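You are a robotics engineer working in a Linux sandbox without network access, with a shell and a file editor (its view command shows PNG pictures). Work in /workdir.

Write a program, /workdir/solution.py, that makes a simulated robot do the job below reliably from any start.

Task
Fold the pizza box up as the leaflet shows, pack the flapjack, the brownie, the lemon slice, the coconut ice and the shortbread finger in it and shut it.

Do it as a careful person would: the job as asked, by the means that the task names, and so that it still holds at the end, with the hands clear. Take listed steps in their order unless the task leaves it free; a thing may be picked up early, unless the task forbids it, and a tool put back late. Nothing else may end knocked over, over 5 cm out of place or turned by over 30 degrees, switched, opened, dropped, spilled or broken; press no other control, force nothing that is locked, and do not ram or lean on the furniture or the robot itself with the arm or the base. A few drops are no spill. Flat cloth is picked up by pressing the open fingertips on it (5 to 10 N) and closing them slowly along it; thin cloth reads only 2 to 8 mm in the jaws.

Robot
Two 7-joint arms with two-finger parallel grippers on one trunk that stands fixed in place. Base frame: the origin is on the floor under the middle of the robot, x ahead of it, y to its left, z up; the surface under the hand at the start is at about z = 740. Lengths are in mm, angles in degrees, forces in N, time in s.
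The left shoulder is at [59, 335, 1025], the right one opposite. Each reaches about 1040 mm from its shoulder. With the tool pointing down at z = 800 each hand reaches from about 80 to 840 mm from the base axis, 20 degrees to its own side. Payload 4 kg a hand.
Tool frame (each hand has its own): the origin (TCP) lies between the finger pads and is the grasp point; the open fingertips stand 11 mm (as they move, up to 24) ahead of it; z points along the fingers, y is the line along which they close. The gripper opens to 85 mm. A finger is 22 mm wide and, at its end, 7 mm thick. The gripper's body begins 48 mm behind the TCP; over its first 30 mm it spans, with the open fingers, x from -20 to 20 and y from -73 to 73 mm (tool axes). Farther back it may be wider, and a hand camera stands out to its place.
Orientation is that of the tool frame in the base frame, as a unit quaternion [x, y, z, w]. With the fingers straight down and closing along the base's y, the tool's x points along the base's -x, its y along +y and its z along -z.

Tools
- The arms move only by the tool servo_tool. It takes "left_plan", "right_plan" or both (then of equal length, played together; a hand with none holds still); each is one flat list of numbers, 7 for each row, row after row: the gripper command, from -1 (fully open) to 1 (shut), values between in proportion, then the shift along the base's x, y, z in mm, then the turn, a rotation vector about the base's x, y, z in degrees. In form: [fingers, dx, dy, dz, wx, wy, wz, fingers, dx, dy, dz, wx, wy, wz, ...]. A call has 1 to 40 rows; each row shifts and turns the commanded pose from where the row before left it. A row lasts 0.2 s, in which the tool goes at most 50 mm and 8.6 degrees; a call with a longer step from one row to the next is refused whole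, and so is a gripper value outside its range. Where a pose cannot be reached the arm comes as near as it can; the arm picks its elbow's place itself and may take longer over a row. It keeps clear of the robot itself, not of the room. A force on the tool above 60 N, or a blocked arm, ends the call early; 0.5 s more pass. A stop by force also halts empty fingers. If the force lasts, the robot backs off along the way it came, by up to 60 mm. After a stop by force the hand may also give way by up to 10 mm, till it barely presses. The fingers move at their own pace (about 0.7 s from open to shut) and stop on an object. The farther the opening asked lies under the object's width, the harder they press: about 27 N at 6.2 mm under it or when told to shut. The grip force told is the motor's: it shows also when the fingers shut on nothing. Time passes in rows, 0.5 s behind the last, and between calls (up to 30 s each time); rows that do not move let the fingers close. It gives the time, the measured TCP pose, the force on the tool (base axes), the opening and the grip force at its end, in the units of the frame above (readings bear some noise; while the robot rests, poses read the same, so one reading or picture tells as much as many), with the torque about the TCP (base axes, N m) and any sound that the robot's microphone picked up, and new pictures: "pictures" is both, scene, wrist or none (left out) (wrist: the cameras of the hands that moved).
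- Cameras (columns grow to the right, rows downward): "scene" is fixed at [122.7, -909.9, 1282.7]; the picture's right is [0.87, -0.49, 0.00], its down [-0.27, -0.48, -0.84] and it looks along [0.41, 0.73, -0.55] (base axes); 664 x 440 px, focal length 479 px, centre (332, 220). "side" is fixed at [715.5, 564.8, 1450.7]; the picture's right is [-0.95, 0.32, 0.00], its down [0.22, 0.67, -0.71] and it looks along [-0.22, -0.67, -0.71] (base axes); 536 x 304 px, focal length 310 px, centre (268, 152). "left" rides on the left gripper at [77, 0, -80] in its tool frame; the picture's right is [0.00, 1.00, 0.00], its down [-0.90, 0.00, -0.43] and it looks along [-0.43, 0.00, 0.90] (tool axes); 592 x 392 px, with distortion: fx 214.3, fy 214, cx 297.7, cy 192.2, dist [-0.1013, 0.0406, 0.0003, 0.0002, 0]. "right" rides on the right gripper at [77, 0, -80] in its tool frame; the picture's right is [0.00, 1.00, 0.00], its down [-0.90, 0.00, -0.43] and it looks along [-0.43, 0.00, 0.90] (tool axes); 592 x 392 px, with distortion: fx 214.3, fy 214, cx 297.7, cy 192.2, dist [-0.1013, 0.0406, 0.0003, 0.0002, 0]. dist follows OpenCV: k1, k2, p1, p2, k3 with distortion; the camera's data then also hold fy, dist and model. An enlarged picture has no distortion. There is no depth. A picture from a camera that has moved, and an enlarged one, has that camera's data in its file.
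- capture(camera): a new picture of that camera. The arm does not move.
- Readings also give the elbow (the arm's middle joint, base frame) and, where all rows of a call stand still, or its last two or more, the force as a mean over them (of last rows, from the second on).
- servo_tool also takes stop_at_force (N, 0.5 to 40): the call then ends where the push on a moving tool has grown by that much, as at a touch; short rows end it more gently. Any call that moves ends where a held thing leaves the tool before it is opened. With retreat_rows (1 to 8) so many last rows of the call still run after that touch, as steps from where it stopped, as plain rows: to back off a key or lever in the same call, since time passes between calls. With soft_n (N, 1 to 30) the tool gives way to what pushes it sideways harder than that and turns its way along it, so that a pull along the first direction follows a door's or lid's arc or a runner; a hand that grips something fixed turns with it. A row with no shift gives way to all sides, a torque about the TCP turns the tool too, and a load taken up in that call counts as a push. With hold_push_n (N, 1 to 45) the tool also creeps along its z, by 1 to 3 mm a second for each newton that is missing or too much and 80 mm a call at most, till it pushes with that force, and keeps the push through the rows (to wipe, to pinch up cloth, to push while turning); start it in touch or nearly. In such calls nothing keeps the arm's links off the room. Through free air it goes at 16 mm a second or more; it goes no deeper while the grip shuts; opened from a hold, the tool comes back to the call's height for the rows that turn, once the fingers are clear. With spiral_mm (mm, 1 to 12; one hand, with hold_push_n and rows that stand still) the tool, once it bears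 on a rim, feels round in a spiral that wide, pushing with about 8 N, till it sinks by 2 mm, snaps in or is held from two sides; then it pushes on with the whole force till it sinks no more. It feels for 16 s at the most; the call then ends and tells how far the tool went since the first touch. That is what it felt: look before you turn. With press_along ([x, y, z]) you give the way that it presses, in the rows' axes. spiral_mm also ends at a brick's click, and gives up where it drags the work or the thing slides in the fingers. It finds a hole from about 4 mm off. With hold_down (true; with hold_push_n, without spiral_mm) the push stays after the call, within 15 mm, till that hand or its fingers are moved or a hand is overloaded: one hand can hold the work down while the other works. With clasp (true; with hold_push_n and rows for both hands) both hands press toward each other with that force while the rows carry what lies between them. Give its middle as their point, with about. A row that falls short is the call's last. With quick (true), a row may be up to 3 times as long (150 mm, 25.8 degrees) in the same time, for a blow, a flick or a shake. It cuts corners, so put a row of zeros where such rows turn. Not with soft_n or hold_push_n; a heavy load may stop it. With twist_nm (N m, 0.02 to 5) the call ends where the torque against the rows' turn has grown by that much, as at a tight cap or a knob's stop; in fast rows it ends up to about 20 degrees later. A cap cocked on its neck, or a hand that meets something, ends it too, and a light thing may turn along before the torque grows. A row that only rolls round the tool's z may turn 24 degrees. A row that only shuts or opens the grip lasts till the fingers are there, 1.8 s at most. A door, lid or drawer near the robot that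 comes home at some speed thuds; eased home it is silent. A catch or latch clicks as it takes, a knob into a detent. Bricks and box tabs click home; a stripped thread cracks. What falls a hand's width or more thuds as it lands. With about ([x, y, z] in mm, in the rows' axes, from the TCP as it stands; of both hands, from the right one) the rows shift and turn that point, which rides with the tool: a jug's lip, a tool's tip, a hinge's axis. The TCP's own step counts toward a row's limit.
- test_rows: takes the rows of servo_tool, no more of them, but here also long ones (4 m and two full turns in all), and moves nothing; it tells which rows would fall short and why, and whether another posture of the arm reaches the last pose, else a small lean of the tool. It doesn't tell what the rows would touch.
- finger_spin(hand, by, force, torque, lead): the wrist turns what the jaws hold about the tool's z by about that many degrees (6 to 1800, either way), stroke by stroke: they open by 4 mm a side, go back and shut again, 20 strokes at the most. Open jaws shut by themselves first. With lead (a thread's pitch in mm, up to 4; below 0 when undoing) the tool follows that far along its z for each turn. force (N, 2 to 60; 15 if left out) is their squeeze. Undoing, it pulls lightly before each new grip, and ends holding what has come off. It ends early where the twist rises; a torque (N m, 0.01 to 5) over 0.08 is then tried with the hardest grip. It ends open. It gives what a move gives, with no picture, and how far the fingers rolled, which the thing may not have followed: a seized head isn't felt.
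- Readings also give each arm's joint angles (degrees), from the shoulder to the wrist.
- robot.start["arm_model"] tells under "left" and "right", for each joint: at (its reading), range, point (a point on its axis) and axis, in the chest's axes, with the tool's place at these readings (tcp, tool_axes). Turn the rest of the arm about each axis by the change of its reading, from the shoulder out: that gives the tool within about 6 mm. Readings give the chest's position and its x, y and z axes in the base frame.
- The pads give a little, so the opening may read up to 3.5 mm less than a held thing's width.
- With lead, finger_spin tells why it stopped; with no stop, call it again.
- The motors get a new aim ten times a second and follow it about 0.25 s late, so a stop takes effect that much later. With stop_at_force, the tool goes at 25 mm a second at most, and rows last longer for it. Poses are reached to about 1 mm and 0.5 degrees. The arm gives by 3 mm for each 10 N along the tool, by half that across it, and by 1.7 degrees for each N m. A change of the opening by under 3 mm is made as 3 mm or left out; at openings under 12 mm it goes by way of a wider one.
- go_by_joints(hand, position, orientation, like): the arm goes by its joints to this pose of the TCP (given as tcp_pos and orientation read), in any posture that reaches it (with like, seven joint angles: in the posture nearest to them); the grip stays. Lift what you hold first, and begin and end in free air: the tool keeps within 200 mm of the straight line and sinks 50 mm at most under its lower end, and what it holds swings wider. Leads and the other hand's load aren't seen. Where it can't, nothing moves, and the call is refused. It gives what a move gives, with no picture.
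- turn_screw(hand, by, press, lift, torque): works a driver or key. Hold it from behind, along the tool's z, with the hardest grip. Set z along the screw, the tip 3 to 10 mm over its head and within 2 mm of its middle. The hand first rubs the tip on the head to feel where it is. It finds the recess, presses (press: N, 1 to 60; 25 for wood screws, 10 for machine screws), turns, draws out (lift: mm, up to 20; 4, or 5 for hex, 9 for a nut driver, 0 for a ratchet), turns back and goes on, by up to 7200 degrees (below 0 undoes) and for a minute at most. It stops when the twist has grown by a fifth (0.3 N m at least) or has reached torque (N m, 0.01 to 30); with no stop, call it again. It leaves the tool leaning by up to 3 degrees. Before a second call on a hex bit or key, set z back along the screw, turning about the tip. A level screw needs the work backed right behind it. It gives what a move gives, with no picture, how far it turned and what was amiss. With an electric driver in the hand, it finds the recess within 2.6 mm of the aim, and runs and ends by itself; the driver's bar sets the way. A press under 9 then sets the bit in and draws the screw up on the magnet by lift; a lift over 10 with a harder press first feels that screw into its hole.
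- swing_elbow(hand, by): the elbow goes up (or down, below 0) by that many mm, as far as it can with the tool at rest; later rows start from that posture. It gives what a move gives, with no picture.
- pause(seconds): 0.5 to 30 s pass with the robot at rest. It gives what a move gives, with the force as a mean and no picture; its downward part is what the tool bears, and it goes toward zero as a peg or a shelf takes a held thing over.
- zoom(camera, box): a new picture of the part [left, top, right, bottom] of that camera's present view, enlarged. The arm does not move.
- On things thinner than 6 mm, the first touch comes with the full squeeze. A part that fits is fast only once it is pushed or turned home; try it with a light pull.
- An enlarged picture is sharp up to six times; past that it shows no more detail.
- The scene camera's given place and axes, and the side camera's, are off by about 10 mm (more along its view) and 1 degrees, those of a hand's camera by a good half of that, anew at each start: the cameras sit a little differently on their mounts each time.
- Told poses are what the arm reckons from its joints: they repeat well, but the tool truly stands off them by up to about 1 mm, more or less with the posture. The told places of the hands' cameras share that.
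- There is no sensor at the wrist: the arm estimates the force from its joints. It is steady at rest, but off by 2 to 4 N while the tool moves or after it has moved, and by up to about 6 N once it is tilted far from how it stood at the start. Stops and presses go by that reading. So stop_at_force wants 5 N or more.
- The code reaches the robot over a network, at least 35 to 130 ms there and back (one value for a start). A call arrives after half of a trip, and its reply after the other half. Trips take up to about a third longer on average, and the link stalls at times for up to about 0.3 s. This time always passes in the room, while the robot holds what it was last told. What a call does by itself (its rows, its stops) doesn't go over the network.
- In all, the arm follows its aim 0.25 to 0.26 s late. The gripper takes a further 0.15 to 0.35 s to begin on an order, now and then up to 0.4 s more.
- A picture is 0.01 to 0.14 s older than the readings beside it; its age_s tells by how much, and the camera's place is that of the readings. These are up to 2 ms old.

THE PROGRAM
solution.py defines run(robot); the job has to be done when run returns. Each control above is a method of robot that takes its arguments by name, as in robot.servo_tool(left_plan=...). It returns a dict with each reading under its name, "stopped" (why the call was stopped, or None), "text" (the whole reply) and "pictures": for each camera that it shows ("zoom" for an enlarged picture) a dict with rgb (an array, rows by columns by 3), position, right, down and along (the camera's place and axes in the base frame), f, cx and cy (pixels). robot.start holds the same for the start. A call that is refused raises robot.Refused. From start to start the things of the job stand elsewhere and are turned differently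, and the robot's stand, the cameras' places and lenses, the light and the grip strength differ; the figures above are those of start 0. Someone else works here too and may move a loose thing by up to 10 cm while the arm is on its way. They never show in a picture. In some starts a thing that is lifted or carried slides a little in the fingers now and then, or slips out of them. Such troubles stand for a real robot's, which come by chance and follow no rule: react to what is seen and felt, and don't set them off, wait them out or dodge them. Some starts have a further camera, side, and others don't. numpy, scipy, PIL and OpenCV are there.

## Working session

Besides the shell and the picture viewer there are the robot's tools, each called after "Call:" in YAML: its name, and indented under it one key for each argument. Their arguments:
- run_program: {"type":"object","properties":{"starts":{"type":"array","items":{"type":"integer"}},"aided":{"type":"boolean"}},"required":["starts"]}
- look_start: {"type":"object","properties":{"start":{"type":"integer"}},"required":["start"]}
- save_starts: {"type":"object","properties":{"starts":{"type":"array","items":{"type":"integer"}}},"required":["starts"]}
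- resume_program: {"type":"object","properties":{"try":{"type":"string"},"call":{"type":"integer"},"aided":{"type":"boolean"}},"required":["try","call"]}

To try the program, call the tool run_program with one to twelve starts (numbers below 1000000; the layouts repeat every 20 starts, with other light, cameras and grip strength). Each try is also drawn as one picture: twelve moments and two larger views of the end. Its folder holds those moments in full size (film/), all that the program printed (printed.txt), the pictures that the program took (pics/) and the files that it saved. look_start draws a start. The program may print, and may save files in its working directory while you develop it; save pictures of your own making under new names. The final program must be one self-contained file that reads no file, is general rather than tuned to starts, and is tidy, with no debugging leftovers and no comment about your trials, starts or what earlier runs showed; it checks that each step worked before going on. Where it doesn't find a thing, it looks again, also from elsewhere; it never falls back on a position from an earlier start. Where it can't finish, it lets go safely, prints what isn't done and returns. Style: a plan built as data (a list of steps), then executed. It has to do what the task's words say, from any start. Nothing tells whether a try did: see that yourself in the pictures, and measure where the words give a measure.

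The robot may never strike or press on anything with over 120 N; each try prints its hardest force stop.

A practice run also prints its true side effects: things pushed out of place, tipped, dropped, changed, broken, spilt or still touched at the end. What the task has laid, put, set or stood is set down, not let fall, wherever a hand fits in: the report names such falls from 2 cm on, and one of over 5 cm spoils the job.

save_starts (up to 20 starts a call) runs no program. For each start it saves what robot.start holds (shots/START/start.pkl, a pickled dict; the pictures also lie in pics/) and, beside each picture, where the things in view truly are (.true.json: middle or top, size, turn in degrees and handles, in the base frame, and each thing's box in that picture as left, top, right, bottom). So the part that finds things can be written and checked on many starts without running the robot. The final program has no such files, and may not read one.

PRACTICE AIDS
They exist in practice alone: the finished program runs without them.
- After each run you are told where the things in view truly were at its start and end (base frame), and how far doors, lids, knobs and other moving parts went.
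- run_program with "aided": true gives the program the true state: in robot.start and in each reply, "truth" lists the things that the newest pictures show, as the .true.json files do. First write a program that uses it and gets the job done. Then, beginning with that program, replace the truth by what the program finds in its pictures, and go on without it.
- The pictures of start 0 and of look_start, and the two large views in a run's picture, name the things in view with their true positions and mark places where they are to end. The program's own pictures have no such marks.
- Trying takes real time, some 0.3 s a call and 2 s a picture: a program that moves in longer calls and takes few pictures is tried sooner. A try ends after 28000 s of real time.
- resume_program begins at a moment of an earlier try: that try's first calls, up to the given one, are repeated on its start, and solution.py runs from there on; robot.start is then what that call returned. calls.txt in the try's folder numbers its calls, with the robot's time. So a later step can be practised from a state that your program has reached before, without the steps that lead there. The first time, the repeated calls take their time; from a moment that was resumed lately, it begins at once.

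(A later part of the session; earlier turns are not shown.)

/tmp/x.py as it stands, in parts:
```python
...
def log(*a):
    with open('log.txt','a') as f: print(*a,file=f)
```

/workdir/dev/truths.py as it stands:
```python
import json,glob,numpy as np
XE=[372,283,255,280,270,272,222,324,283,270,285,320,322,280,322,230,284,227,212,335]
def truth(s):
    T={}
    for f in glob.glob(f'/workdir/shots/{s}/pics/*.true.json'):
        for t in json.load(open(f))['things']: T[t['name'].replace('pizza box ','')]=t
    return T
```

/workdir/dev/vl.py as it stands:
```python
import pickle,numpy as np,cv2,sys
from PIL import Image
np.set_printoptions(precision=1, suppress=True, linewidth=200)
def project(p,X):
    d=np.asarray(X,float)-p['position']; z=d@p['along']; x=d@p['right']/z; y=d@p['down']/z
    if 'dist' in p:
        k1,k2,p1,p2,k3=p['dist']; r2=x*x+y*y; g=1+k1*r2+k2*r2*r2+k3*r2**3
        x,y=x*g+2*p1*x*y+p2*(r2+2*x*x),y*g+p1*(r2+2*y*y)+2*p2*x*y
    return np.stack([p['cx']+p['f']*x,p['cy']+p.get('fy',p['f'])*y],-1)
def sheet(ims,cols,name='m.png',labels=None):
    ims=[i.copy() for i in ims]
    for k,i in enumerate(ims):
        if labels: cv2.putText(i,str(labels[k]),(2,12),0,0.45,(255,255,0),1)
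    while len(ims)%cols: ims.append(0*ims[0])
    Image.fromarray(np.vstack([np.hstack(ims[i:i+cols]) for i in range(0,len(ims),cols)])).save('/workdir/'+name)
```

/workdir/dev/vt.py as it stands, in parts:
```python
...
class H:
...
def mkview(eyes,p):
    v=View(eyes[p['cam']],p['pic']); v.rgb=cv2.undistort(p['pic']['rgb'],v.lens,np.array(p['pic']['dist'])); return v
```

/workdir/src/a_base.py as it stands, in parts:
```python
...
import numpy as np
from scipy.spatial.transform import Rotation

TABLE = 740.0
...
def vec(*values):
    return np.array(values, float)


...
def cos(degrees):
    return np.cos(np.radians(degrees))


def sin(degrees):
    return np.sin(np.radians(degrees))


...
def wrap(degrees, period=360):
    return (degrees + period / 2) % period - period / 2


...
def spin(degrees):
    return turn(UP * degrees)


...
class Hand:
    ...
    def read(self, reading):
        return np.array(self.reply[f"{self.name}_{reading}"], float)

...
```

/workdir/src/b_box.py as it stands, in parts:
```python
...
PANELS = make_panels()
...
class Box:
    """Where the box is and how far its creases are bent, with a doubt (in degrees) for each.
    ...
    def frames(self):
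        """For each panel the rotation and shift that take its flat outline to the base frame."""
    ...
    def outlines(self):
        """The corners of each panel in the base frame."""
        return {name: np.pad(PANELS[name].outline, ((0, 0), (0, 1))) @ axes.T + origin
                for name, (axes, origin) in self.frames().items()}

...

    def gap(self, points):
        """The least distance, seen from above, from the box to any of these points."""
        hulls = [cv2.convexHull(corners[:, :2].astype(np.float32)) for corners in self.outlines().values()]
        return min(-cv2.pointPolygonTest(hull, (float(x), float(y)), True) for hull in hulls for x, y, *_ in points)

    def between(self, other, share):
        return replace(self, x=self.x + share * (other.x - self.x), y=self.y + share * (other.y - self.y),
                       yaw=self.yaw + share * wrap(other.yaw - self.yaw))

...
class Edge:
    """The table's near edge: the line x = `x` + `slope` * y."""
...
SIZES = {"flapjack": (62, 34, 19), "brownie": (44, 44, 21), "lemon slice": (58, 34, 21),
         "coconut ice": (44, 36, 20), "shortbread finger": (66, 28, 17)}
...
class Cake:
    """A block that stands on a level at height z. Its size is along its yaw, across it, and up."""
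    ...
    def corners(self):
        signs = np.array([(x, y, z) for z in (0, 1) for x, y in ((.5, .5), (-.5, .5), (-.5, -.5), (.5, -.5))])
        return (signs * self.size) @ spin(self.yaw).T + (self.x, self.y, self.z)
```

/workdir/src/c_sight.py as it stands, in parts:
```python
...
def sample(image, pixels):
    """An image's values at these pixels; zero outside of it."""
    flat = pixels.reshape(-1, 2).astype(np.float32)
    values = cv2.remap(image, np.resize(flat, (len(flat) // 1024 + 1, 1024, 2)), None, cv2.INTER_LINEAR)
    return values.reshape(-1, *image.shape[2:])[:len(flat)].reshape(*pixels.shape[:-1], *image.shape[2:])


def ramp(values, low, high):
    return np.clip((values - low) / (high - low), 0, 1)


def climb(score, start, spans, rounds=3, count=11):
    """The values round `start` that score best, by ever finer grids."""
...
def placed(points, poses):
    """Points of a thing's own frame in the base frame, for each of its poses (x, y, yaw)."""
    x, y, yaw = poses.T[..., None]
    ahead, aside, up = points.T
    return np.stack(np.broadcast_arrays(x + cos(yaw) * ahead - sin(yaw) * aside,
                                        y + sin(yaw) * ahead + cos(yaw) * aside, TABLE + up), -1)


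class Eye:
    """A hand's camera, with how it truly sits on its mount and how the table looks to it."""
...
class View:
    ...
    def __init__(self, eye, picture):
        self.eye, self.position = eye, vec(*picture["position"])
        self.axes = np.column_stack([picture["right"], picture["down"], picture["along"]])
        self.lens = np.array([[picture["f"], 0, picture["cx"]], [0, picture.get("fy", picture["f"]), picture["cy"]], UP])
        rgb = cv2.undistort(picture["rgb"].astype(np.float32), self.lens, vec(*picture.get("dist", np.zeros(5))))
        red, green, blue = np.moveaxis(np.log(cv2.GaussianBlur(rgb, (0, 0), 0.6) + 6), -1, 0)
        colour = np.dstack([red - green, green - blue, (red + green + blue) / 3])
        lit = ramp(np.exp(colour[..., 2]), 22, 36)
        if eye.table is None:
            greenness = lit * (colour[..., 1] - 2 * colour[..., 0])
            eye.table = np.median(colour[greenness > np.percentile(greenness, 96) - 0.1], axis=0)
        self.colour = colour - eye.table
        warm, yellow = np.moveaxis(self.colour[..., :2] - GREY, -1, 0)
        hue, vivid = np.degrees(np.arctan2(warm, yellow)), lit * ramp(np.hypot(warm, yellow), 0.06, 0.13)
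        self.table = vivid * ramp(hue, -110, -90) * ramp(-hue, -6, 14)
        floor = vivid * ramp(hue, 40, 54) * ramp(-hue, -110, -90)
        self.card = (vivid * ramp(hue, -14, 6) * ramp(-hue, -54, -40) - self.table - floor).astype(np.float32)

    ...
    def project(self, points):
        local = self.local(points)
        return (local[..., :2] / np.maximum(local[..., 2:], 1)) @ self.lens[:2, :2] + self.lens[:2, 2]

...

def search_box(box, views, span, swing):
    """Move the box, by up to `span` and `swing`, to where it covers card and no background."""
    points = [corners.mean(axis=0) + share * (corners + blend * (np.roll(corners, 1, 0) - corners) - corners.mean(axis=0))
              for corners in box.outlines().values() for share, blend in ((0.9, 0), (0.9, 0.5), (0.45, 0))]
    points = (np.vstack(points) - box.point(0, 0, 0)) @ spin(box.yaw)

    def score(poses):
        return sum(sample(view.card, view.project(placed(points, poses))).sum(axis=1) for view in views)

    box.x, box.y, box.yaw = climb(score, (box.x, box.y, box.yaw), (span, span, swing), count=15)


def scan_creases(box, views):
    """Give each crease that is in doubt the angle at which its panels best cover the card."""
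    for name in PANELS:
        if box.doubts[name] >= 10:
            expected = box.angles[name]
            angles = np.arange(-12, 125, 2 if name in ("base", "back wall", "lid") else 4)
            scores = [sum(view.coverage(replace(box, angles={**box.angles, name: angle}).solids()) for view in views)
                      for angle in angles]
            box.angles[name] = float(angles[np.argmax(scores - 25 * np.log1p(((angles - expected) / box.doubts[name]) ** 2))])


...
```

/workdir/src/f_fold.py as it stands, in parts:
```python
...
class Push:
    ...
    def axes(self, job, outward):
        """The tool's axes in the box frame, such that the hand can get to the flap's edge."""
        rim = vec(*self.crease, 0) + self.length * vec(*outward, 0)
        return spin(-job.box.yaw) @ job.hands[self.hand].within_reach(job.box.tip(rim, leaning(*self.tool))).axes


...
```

```bash
cd /workdir; python3 - <<'E'
p='/workdir/src/c_sight.py'; s=open(p).read()
a=s.index('def search_box'); b=s.index('def scan_creases')
s=s[:a]+'''def search_box(box, views, span, swing):
    """Move the box, by up to `span` and `swing`, to where it covers card and has none round it."""
    grid = np.mgrid[-190:191:20, -250:411:20, :1].reshape(3, -1).T
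    on_card = [point @ axes.T + origin for name, (axes, origin) in box.frames().items() for point in grid
               if cv2.pointPolygonTest(np.float32(PANELS[name].outline), point[:2].tolist(), False) >= 0]
    around = placed(grid, np.array([[box.x, box.y, box.yaw]]))[0]
    around = around[np.abs(box.gaps(around) - 25) < 20]
    points = (np.vstack([on_card, around]) - box.point(0, 0, 0)) @ spin(box.yaw)
    signs = np.where(np.arange(len(points)) < len(on_card), 1, -1)

    def score(poses):
        return sum(sample(view.card, view.project(placed(points, poses))) @ signs for view in views)

    box.x, box.y, box.yaw = climb(score, (box.x, box.y, box.yaw), (span, span, swing), count=13)


'''+s[b:]
s+='''

COLOURS = {"flapjack": (0.36, 0.44, 0.1), "brownie": (0.54, 0.16, -0.95), "lemon slice": (0.18, 0.29, 0.33),
           "coconut ice": (0.42, -0.21, 0.25), "shortbread finger": (0.2, 0.12, 0.29)}


def difference(first, second):
    return np.linalg.norm((first - second) * (1, 1, 0.3), axis=-1)


def sharpness(views, size, z, poses):
    """How clearly all four sides of a block of this size show, for each of these poses."""
    points = []
    for axis, sign, level, inward, index in itertools.product((0, 1), (1, -1), (0, size[2]), (1, -1), range(6)):
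        point = vec(0, 0, z - TABLE + level)
        point[axis], point[1 - axis] = sign * (size[axis] / 2 - inward * (2, 4.5)[index % 2]), (index - 2.5) * 0.15 * size[1 - axis]
        points.append(point)
    points, total = placed(np.array(points), poses), 0
    for view in views:
        colours = sample(view.colour, view.project(points)).reshape(-1, 4, 2, 2, 6, 3).mean(axis=4)
        contrasts = difference(colours[:, :, :, 0], colours[:, :, :, 1]).max(axis=2)
        total += np.prod(contrasts + 0.01, axis=1) ** 0.25
    return total


def fit_cake(cake, views, span, swing):
    """The cake, moved by up to `span` and `swing` to where its sides show best, and how well they do."""
    pose = climb(lambda poses: sharpness(views, cake.size, cake.z, poses), (cake.x, cake.y, cake.yaw), (span, span, swing))
    return replace(cake, x=pose[0], y=pose[1], yaw=pose[2]), sharpness(views, cake.size, cake.z, pose[None])[0]


def discolouring(cake, views):
    """How far a cake's top is from its proper colour, allowing for glare and for too much light."""
    spots = (np.mgrid[-3:4, -3:4, 10:11].reshape(3, -1).T * cake.size) / 10 + (0, 0, cake.z - TABLE)
    spots, misses = placed(spots, np.array([[cake.x, cake.y, cake.yaw]]))[0], []
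    for view in views:
        seen = np.median(sample(view.colour, view.project(spots)), axis=0)
        warm, yellow, bright = COLOURS[cake.name] + view.eye.table
        rgb = np.exp(vec(warm, 0, -yellow) + bright - (warm - yellow) / 3)
        for light, glare in itertools.product((0.6, 0.8, 1, 1.2), (0, 15, 40, 90, 150)):
            red, green, blue = np.log(np.minimum(light * rgb + glare, 260))
            proper = vec(red - green, green - blue, (red + green + blue) / 3) - view.eye.table
            misses.append(difference(seen, proper) + glare / 1000)
    return min(misses)


def find_spots(views, edge):
    """The few places on the table or the card whose colour stands out most from that all round them."""
    spots = np.mgrid[edge.x:780:6, -520:340:6, :1].reshape(3, -1).T
    pattern = np.array([(radius * cos(angle), radius * sin(angle), 15) for radius in (6, 42) for angle in range(0, 360, 30)])
    points, scores = placed(pattern, spots), 0
    for view in views:
        pixels = view.project(points)
        colours = sample(view.colour, pixels)
        standing_out = np.sort(difference(colours[:, 12:], colours[:, :12].mean(axis=1, keepdims=True)))[:, 2]
        scores += np.minimum(standing_out, 0.4) * ramp(np.abs(sample(view.card, pixels[:, 12:])).mean(axis=1), 0.4, 0.7)
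    found = []
    while len(found) < 9 and scores.max() > 0.05:
        near = np.linalg.norm(spots - spots[np.argmax(scores)], axis=1)
        found.append(np.average(spots[:, :2], axis=0, weights=scores ** 2 * (near < 25)))
        scores[np.linalg.norm(spots[:, :2] - found[-1], axis=1) < 36] = 0
    return found


def find_cakes(views, edge):
    """All cakes in these views, told apart by their sizes and colours."""
    fits = [[fit_cake(Cake(name, size, x, y, TABLE, 0), views, 16, 90) for name, size in SIZES.items()]
            for x, y in find_spots(views, edge)]
    costs = np.array([[-np.log(sharp) + 4 * discolouring(cake, views) for cake, sharp in row] for row in fits])
    pairs = zip(*linear_sum_assignment(costs.reshape(-1, len(SIZES))))
    return {fits[spot][kind][0].name: (fits[spot][kind], costs[spot, kind], costs) for spot, kind in pairs}
'''
open(p,'w').write(s)
p='/workdir/src/b_box.py'; s=open(p).read()
a=s.index('    def gap('); b=s.index('    def between')
s=s[:a]+'''    def gaps(self, points):
        """The distance, seen from above, from the box to each of these points."""
        hulls = [cv2.convexHull(corners[:, :2].astype(np.float32)) for corners in self.outlines().values()]
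        return np.array([min(-cv2.pointPolygonTest(hull, (float(x), float(y)), True) for hull in hulls)
                         for x, y, *_ in points])

    def gap(self, points):
        return self.gaps(points).min()

'''+s[b:]
open(p,'w').write(s)
p='/workdir/src/a_base.py'; s=open(p).read()
s=s.replace("from scipy.spatial","from scipy.optimize import linear_sum_assignment\nfrom scipy.spatial")
open(p,'w').write(s)
E
cat > /tmp/c.py <<'E'
exec(open('/workdir/dev/vt.py').read())
from truths import truth,XE
from multiprocessing import Pool
def one(s):
    S=pickle.load(open(f'shots/{s}/start.pkl','rb')); T=truth(s)
    eyes={n:Eye(None,H(n)) for n in ('left','right')}
    V=[mkview(eyes,dict(cam=c,pic=S['pictures'][c])) for c in eyes]
    t0=time.time(); b=Box(460,-220,175); search_box(b,V,200,50); db=vec(b.x,b.y,wrap(b.yaw))-vec(*T['pizza box']['centre'][:2],wrap(T['pizza box']['yaw']))
    F=find_cakes(V[:1],Edge(XE[s%20],0)); out=f'{s} {db.round()} {time.time()-t0:.0f}s '
    for n in SIZES:
        if n not in T: out+=f' {n[:2]}:?'; continue
        u,v=V[0].project(vec(*T[n]['centre'])); vis=20<u<572 and 15<v<300
        if n not in F: out+=f' {n[:2]}:none'; continue
        (c,sh),cost,_=F[n]; e=np.hypot(c.x-T[n]['centre'][0],c.y-T[n]['centre'][1])
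        out+=f" {n[:2]}:{'' if vis else '(hid)'}{'BAD' if e>18 and vis else ''}{e:.0f}/{cost:.1f}"
    return out
import os; print(os.cpu_count())
with Pool(4) as p: print('\n'.join(p.map(one,[int(a) for a in sys.argv[1:]] or range(20))))
E
python3 /tmp/c.py
```

```text
2
0 [ 9. -5.  1.] 4s  fl:7/1.4 br:0/0.9 le:4/1.5 co:8/1.2 sh:8/1.7
1 [-0. -2. -0.] 5s  fl:4/1.0 br:5/1.0 le:8/1.3 co:13/1.3 sh:6/1.5
2 [11. -3.  1.] 4s  fl:(hid)17/1.1 br:16/1.1 le:9/1.5 co:0/1.2 sh:14/1.4
3 [ 1. -3.  1.] 5s  fl:2/1.2 br:2/1.7 le:2/1.4 co:(hid)10/1.5 sh:0/1.6
4 [ 3.  7. -1.] 4s  fl:3/1.0 br:4/1.0 le:2/1.5 co:1/1.0 sh:4/1.5
5 [0. 2. 2.] 2s  fl:5/1.5 br:5/1.2 le:BAD209/1.6 co:4/1.6 sh:BAD143/2.2
6 [ 4. -1. -1.] 4s  fl:5/1.1 br:(hid)177/2.6 le:4/1.4 co:4/1.2 sh:7/1.7
7 [ 6. -4.  2.] 5s  fl:(hid)17/1.1 br:7/1.1 le:11/1.5 co:9/1.1 sh:9/1.6
8 [-1. -1. -0.] 2s  fl:5/1.1 br:5/1.4 le:5/1.5 co:6/1.4 sh:5/1.8
9 [ 1. -5.  1.] 4s  fl:9/1.7 br:7/1.4 le:9/1.5 co:10/1.4 sh:12/1.8
10 [6. 0. 1.] 4s  fl:6/1.1 br:8/1.2 le:6/1.5 co:7/1.4 sh:7/2.0
11 [ 2. -5. -0.] 4s  fl:5/1.1 br:7/1.1 le:7/1.5 co:6/1.2 sh:5/1.6
12 [ 1. -2.  1.] 4s  fl:18/1.3 br:3/1.0 le:5/1.8 co:5/1.2 sh:8/1.8
13 [ 6. -2. -0.] 4s  fl:1/1.2 br:7/1.0 le:1/1.6 co:4/1.2 sh:2/1.6
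14 [ 5. -9. -1.] 3s  fl:7/1.0 br:5/1.1 le:9/1.7 co:5/1.0 sh:7/1.7
15 [12.  4. -1.] 4s  fl:9/1.0 br:9/1.7 le:8/1.4 co:(hid)8/1.4 sh:9/1.7
16 [ 6. -6. -1.] 4s  fl:BAD150/1.4 br:4/1.0 le:12/1.5 co:10/1.1 sh:(hid)498/2.4
17 [10.  4. -1.] 2s  fl:1/1.4 br:2/2.7 le:BAD201/1.8 co:1/1.5 sh:BAD201/2.1
18 [ 7. 11. -1.] 2s  fl:(hid)98/1.7 br:7/0.9 le:8/1.5 co:(hid)548/2.3 sh:7/1.6
19 [1. 4. 1.] 1s  fl:8/1.3 br:11/1.2 le:BAD83/1.6 co:12/1.0 sh:9/1.4
```

```bash
cd /workdir; cat > /tmp/c2.py <<'E'
exec(open('/workdir/dev/vt.py').read())
from truths import truth,XE
np.set_printoptions(precision=2)
ims=[]
for s in (5,16,17,19):
    S=pickle.load(open(f'shots/{s}/start.pkl','rb')); T=truth(s)
    eyes={n:Eye(None,H(n)) for n in ('left','right')}
    V=[mkview(eyes,dict(cam=c,pic=S['pictures'][c])) for c in eyes][:1]
    sp=find_spots(V,Edge(XE[s%20],0)); im=V[0].rgb.copy()
    for x,y in sp:
        cv2.circle(im,tuple(V[0].project(vec(x,y,755)).astype(int).tolist()),3,(255,0,0),-1)
        n=min((k for k in SIZES if k in T),key=lambda k:np.hypot(T[k]['centre'][0]-x,T[k]['centre'][1]-y)); d=np.hypot(T[n]['centre'][0]-x,T[n]['centre'][1]-y)
        if d<30 and n[0] in 'lsf':
            F=[fit_cake(Cake(k,z,x,y,TABLE,0),V,16,90) for k,z in SIZES.items()]
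            print(s,n[:4],round(d),np.array([-np.log(f[1]) for f in F]),np.array([discolouring(f[0],V) for f in F]),sample(V[0].colour,V[0].project(vec(x,y,760)[None]))[0],V[0].eye.table)
    ims.append(im[:300])
sheet(ims,2)
E
python3 /tmp/c2.py
```

```text
5 flap 14 [1.1  1.27 1.14 1.23 1.25] [0.09 0.37 0.12 0.53 0.28] [ 0.38  0.54 -0.09] [-0.17  0.14  5.05]
5 flap 27 [1.11 1.27 1.15 1.23 1.25] [0.09 0.38 0.12 0.53 0.27] [0.27 0.31 0.1 ] [-0.17  0.14  5.05]
5 lemo 13 [1.68 2.07 1.64 1.99 1.85] [0.16 0.37 0.06 0.36 0.08] [0.13 0.15 0.26] [-0.17  0.14  5.05]
16 lemo 10 [1.19 1.77 1.19 1.6  1.52] [0.05 0.49 0.09 0.55 0.24] [0.13 0.39 0.23] [-0.11  0.14  5.14]
16 flap 17 [1.25 1.4  1.33 1.34 1.15] [0.06 0.39 0.26 0.66 0.42] [ 0.38  0.48 -0.25] [-0.11  0.14  5.14]
17 flap 12 [1.21 1.41 1.25 1.39 1.37] [0.05 0.42 0.07 0.47 0.23] [ 0.32  0.56 -0.15] [-0.11  0.16  5.33]
17 flap 27 [1.95 1.41 1.51 1.37 2.14] [0.05 0.42 0.07 0.49 0.2 ] [0.18 0.34 0.01] [-0.11  0.16  5.33]
17 lemo 11 [1.76 2.15 1.78 2.15 1.86] [0.08 0.32 0.06 0.28 0.05] [0.11 0.11 0.14] [-0.11  0.16  5.33]
19 lemo 17 [1.3  1.59 1.17 1.65 1.35] [0.07 0.49 0.13 0.66 0.3 ] [0.19 0.41 0.22] [-0.09  0.17  4.97]
19 flap 21 [1.03 1.39 1.02 1.36 1.18] [0.06 0.36 0.14 0.57 0.14] [0.28 0.13 0.22] [-0.09  0.17  4.97]
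19 lemo 28 [1.44 1.41 1.5  1.37 1.45] [0.07 0.49 0.11 0.65 0.3 ] [0.19 0.37 0.19] [-0.09  0.17  4.97]
19 flap 24 [1.03 1.39 1.02 1.36 1.21] [0.06 0.36 0.13 0.57 0.23] [ 0.39  0.58 -0.16] [-0.09  0.17  4.97]
19 shor 13 [1.44 2.29 1.66 1.99 1.35] [0.13 0.3  0.11 0.37 0.02] [0.2  0.13 0.33] [-0.09  0.17  4.97]
```

View /workdir/m.png

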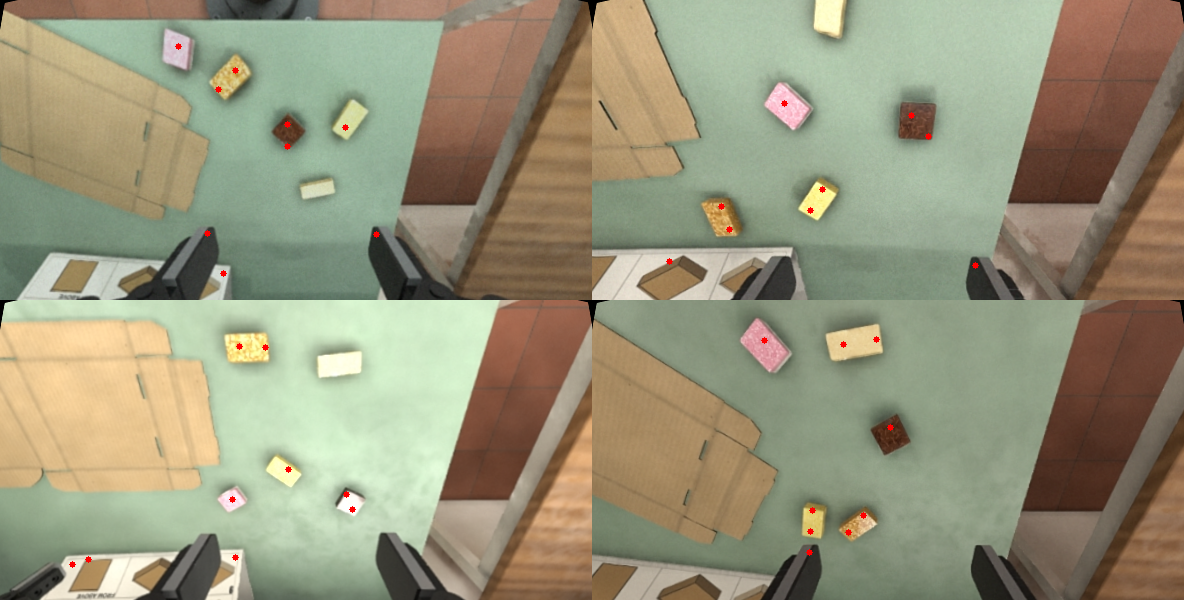

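```bash
cd /workdir; python3 - <<'E'
p='/workdir/src/c_sight.py'; s=open(p).read()
a=s.index('def discolouring')
s=s[:a]+'''def discolouring(cake, views):
    """How far a cake's top is from its proper colour, allowing for glare and for too much light."""
    spots = np.mgrid[-3:4, -3:4, 10:11].reshape(3, -1).T * cake.size / 10 + (0, 0, cake.z - TABLE)
    spots, misses = placed(spots, np.array([[cake.x, cake.y, cake.yaw]]))[0], []
    glares = vec(0, 15, 40, 90, 150)
    for view in views:
        seen = sample(view.colour, view.project(spots)).mean(axis=0)
        warm, yellow, bright = COLOURS[cake.name] + view.eye.table
        rgb = np.exp(vec(warm, 0, -yellow) + bright - (warm - yellow) / 3)
        proper = colour_of(np.minimum(vec(0.8, 1, 1.2)[:, None, None] * rgb + glares[:, None], 260)) - view.eye.table
        misses.append(np.min(difference(seen, proper) + np.sqrt(glares) / 80))
    return np.mean(sorted(misses)[:2])


def standing_out(views, spots):
    """How much the colour at each of these spots differs from that of the table or card all round it."""
    pattern = [(radius * cos(angle), radius * sin(angle), 15) for radius in (6, 42) for angle in range(0, 360, 30)]
    points, scores = placed(np.array(pattern), spots.reshape(-1, 3)), 0
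    for view in views:
        pixels = view.project(points)
        colours = sample(view.colour, pixels)
        contrast = np.sort(difference(colours[:, 12:], colours[:, :12].mean(axis=1, keepdims=True)))[:, 2]
        scores += np.minimum(contrast, 0.25) * ramp(np.abs(sample(view.card, pixels[:, 12:])).mean(axis=1), 0.4, 0.7)
    return cv2.GaussianBlur(scores.reshape(spots.shape[:2]), (0, 0), 1.3)


def find_cakes(views, edge):
    """The cakes in these views, told apart by their sizes and colours."""
    spots = np.moveaxis(np.mgrid[edge.x:780:6, -520:340:6, :1][..., 0], 0, -1)
    scores, candidates, places = standing_out(views, spots), [], []
    for _ in range(12):
        x, y, _ = spot = spots.reshape(-1, 3)[np.argmax(scores)]
        if scores.max() < 0.04:
            break
        fits = [fit_cake(Cake(name, size, x, y, TABLE, 0), views, 20, 90) for name, size in SIZES.items()]
        best, _ = max(fits, key=lambda fit: fit[1])
        place = vec(best.x, best.y, 0)
        scores[np.all(np.abs((spots - place) @ spin(best.yaw)) < vec(*best.size) / 2 + 10, axis=-1)] = 0
        scores[np.linalg.norm(spots - spot, axis=-1) < 15] = 0
        if all(np.linalg.norm(place - other) > 27 for other in places):
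            candidates.append(fits)
            places.append(place)
    costs = np.array([[4 * discolouring(cake, views) - np.log(sharp) for cake, sharp in fits] for fits in candidates])
    pairs = zip(*linear_sum_assignment(costs.reshape(-1, len(SIZES))))
    return {candidates[spot][kind][0].name: (candidates[spot][kind], costs[spot, kind], costs) for spot, kind in pairs}
'''
s=s.replace('''        red, green, blue = np.moveaxis(np.log(cv2.GaussianBlur(rgb, (0, 0), 0.6) + 6), -1, 0)
        colour = np.dstack([red - green, green - blue, (red + green + blue) / 3])
''','''        colour = colour_of(cv2.GaussianBlur(rgb, (0, 0), 0.6) + 6)
''')
s=s.replace('''def ramp(''','''def colour_of(rgb):
    red, green, blue = np.moveaxis(np.log(rgb), -1, 0)
    return np.stack([red - green, green - blue, (red + green + blue) / 3], -1)


def ramp(''')
open(p,'w').write(s)
E
sed -i 's/Pool(4)/Pool(2)/' /tmp/c.py; python3 /tmp/c.py
cat > /tmp/c3.py <<'E'
exec(open('/workdir/dev/vt.py').read())
from truths import truth,XE
np.set_printoptions(precision=2)
C={n:[] for n in SIZES}
for s in range(20):
    S=pickle.load(open(f'shots/{s}/start.pkl','rb')); T=truth(s)
    eyes={n:Eye(None,H(n)) for n in ('left','right')}
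    V=[mkview(eyes,dict(cam='left',pic=S['pictures']['left']))]
    for n in SIZES:
        u,v=V[0].project(vec(*T[n]['centre']))
        if not(20<u<572 and 25<v<230) or V[0].eye.table[2]>5.2: continue
        c,_=fit_cake(Cake(n,SIZES[n],*T[n]['centre'][:2],TABLE,T[n]['yaw']),V,16,8)
        spots = np.mgrid[-3:4, -3:4, 10:11].reshape(3, -1).T * c.size / 10
        C[n].append(sample(V[0].colour,V[0].project(placed(spots,np.array([[c.x,c.y,c.yaw]]))[0])).mean(0))
for n in C: print(n,len(C[n]),*np.percentile(C[n],[10,50,90],axis=0))
E
python3 /tmp/c3.py
```

```text
2
0 [ 9. -5.  1.] 3s  fl:8/1.6 br:0/1.0 le:4/1.5 co:8/1.2 sh:8/1.7
1 [-0. -2. -0.] 2s  fl:4/1.0 br:5/1.0 le:8/1.3 co:13/1.3 sh:6/1.5
2 [11. -3.  1.] 3s  fl:(hid)18/1.2 br:17/0.9 le:9/1.4 co:0/1.2 sh:15/1.4
3 [ 1. -3.  1.] 3s  fl:2/1.3 br:2/1.9 le:2/1.4 co:(hid)10/1.6 sh:0/1.6
4 [ 3.  7. -1.] 3s  fl:2/1.1 br:4/1.0 le:2/1.5 co:1/1.0 sh:4/1.5
5 [0. 2. 2.] 2s  fl:4/1.5 br:4/1.1 le:8/1.9 co:4/1.7 sh:10/2.1
6 [ 4. -1. -1.] 3s  fl:5/1.0 br:(hid)399/3.1 le:4/1.4 co:4/1.2 sh:5/1.7
7 [ 6. -4.  2.] 2s  fl:(hid)222/1.4 br:7/1.3 le:BAD204/1.2 co:9/1.2 sh:9/1.6
8 [-1. -1. -0.] 3s  fl:5/1.1 br:6/1.6 le:5/1.5 co:6/1.4 sh:5/1.7
9 [ 1. -5.  1.] 3s  fl:9/1.9 br:7/1.5 le:9/1.5 co:10/1.4 sh:12/1.8
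10 [6. 0. 1.] 2s  fl:5/1.3 br:1/1.4 le:6/1.5 co:8/1.4 sh:7/2.0
11 [ 2. -5. -0.] 2s  fl:5/1.3 br:5/1.1 le:7/1.4 co:6/1.1 sh:5/1.6
12 [ 1. -2.  1.] 2s  fl:9/1.4 br:3/1.1 le:5/1.8 co:5/1.4 sh:7/1.8
13 [ 6. -2. -0.] 2s  fl:1/1.2 br:7/1.0 le:1/1.6 co:3/1.2 sh:2/1.6
14 [ 5. -9. -1.] 3s  fl:7/1.1 br:5/1.1 le:9/1.7 co:5/1.0 sh:7/1.7
15 [12.  4. -1.] 2s  fl:9/1.1 br:9/1.9 le:8/1.4 co:(hid)8/1.5 sh:9/1.7
16 [ 6. -6. -1.] 2s  fl:17/0.9 br:4/1.0 le:12/1.5 co:10/1.2 sh:(hid)382/2.7
17 [10.  4. -1.] 2s  fl:1/1.6 br:2/2.7 le:1/2.0 co:1/1.5 sh:2/2.0
18 [ 7. 11. -1.] 2s  fl:(hid)23/1.8 br:7/0.9 le:8/1.5 co:(hid)548/2.4 sh:7/1.6
19 [1. 4. 1.] 2s  fl:8/1.4 br:11/1.2 le:8/1.7 co:12/1.0 sh:9/1.4
flapjack 15 [ 0.3   0.28 -0.03] [0.33 0.43 0.04] [0.37 0.47 0.14]
brownie 17 [ 0.34 -0.02 -0.98] [ 0.52  0.15 -0.84] [ 0.59  0.24 -0.49]
lemon slice 18 [0.14 0.18 0.22] [0.18 0.32 0.27] [0.2  0.39 0.32]
coconut ice 16 [ 0.34 -0.22  0.24] [ 0.41 -0.21  0.28] [ 0.45 -0.19  0.33]
shortbread finger 15 [0.16 0.05 0.28] [0.2  0.15 0.3 ] [0.22 0.16 0.36]
```

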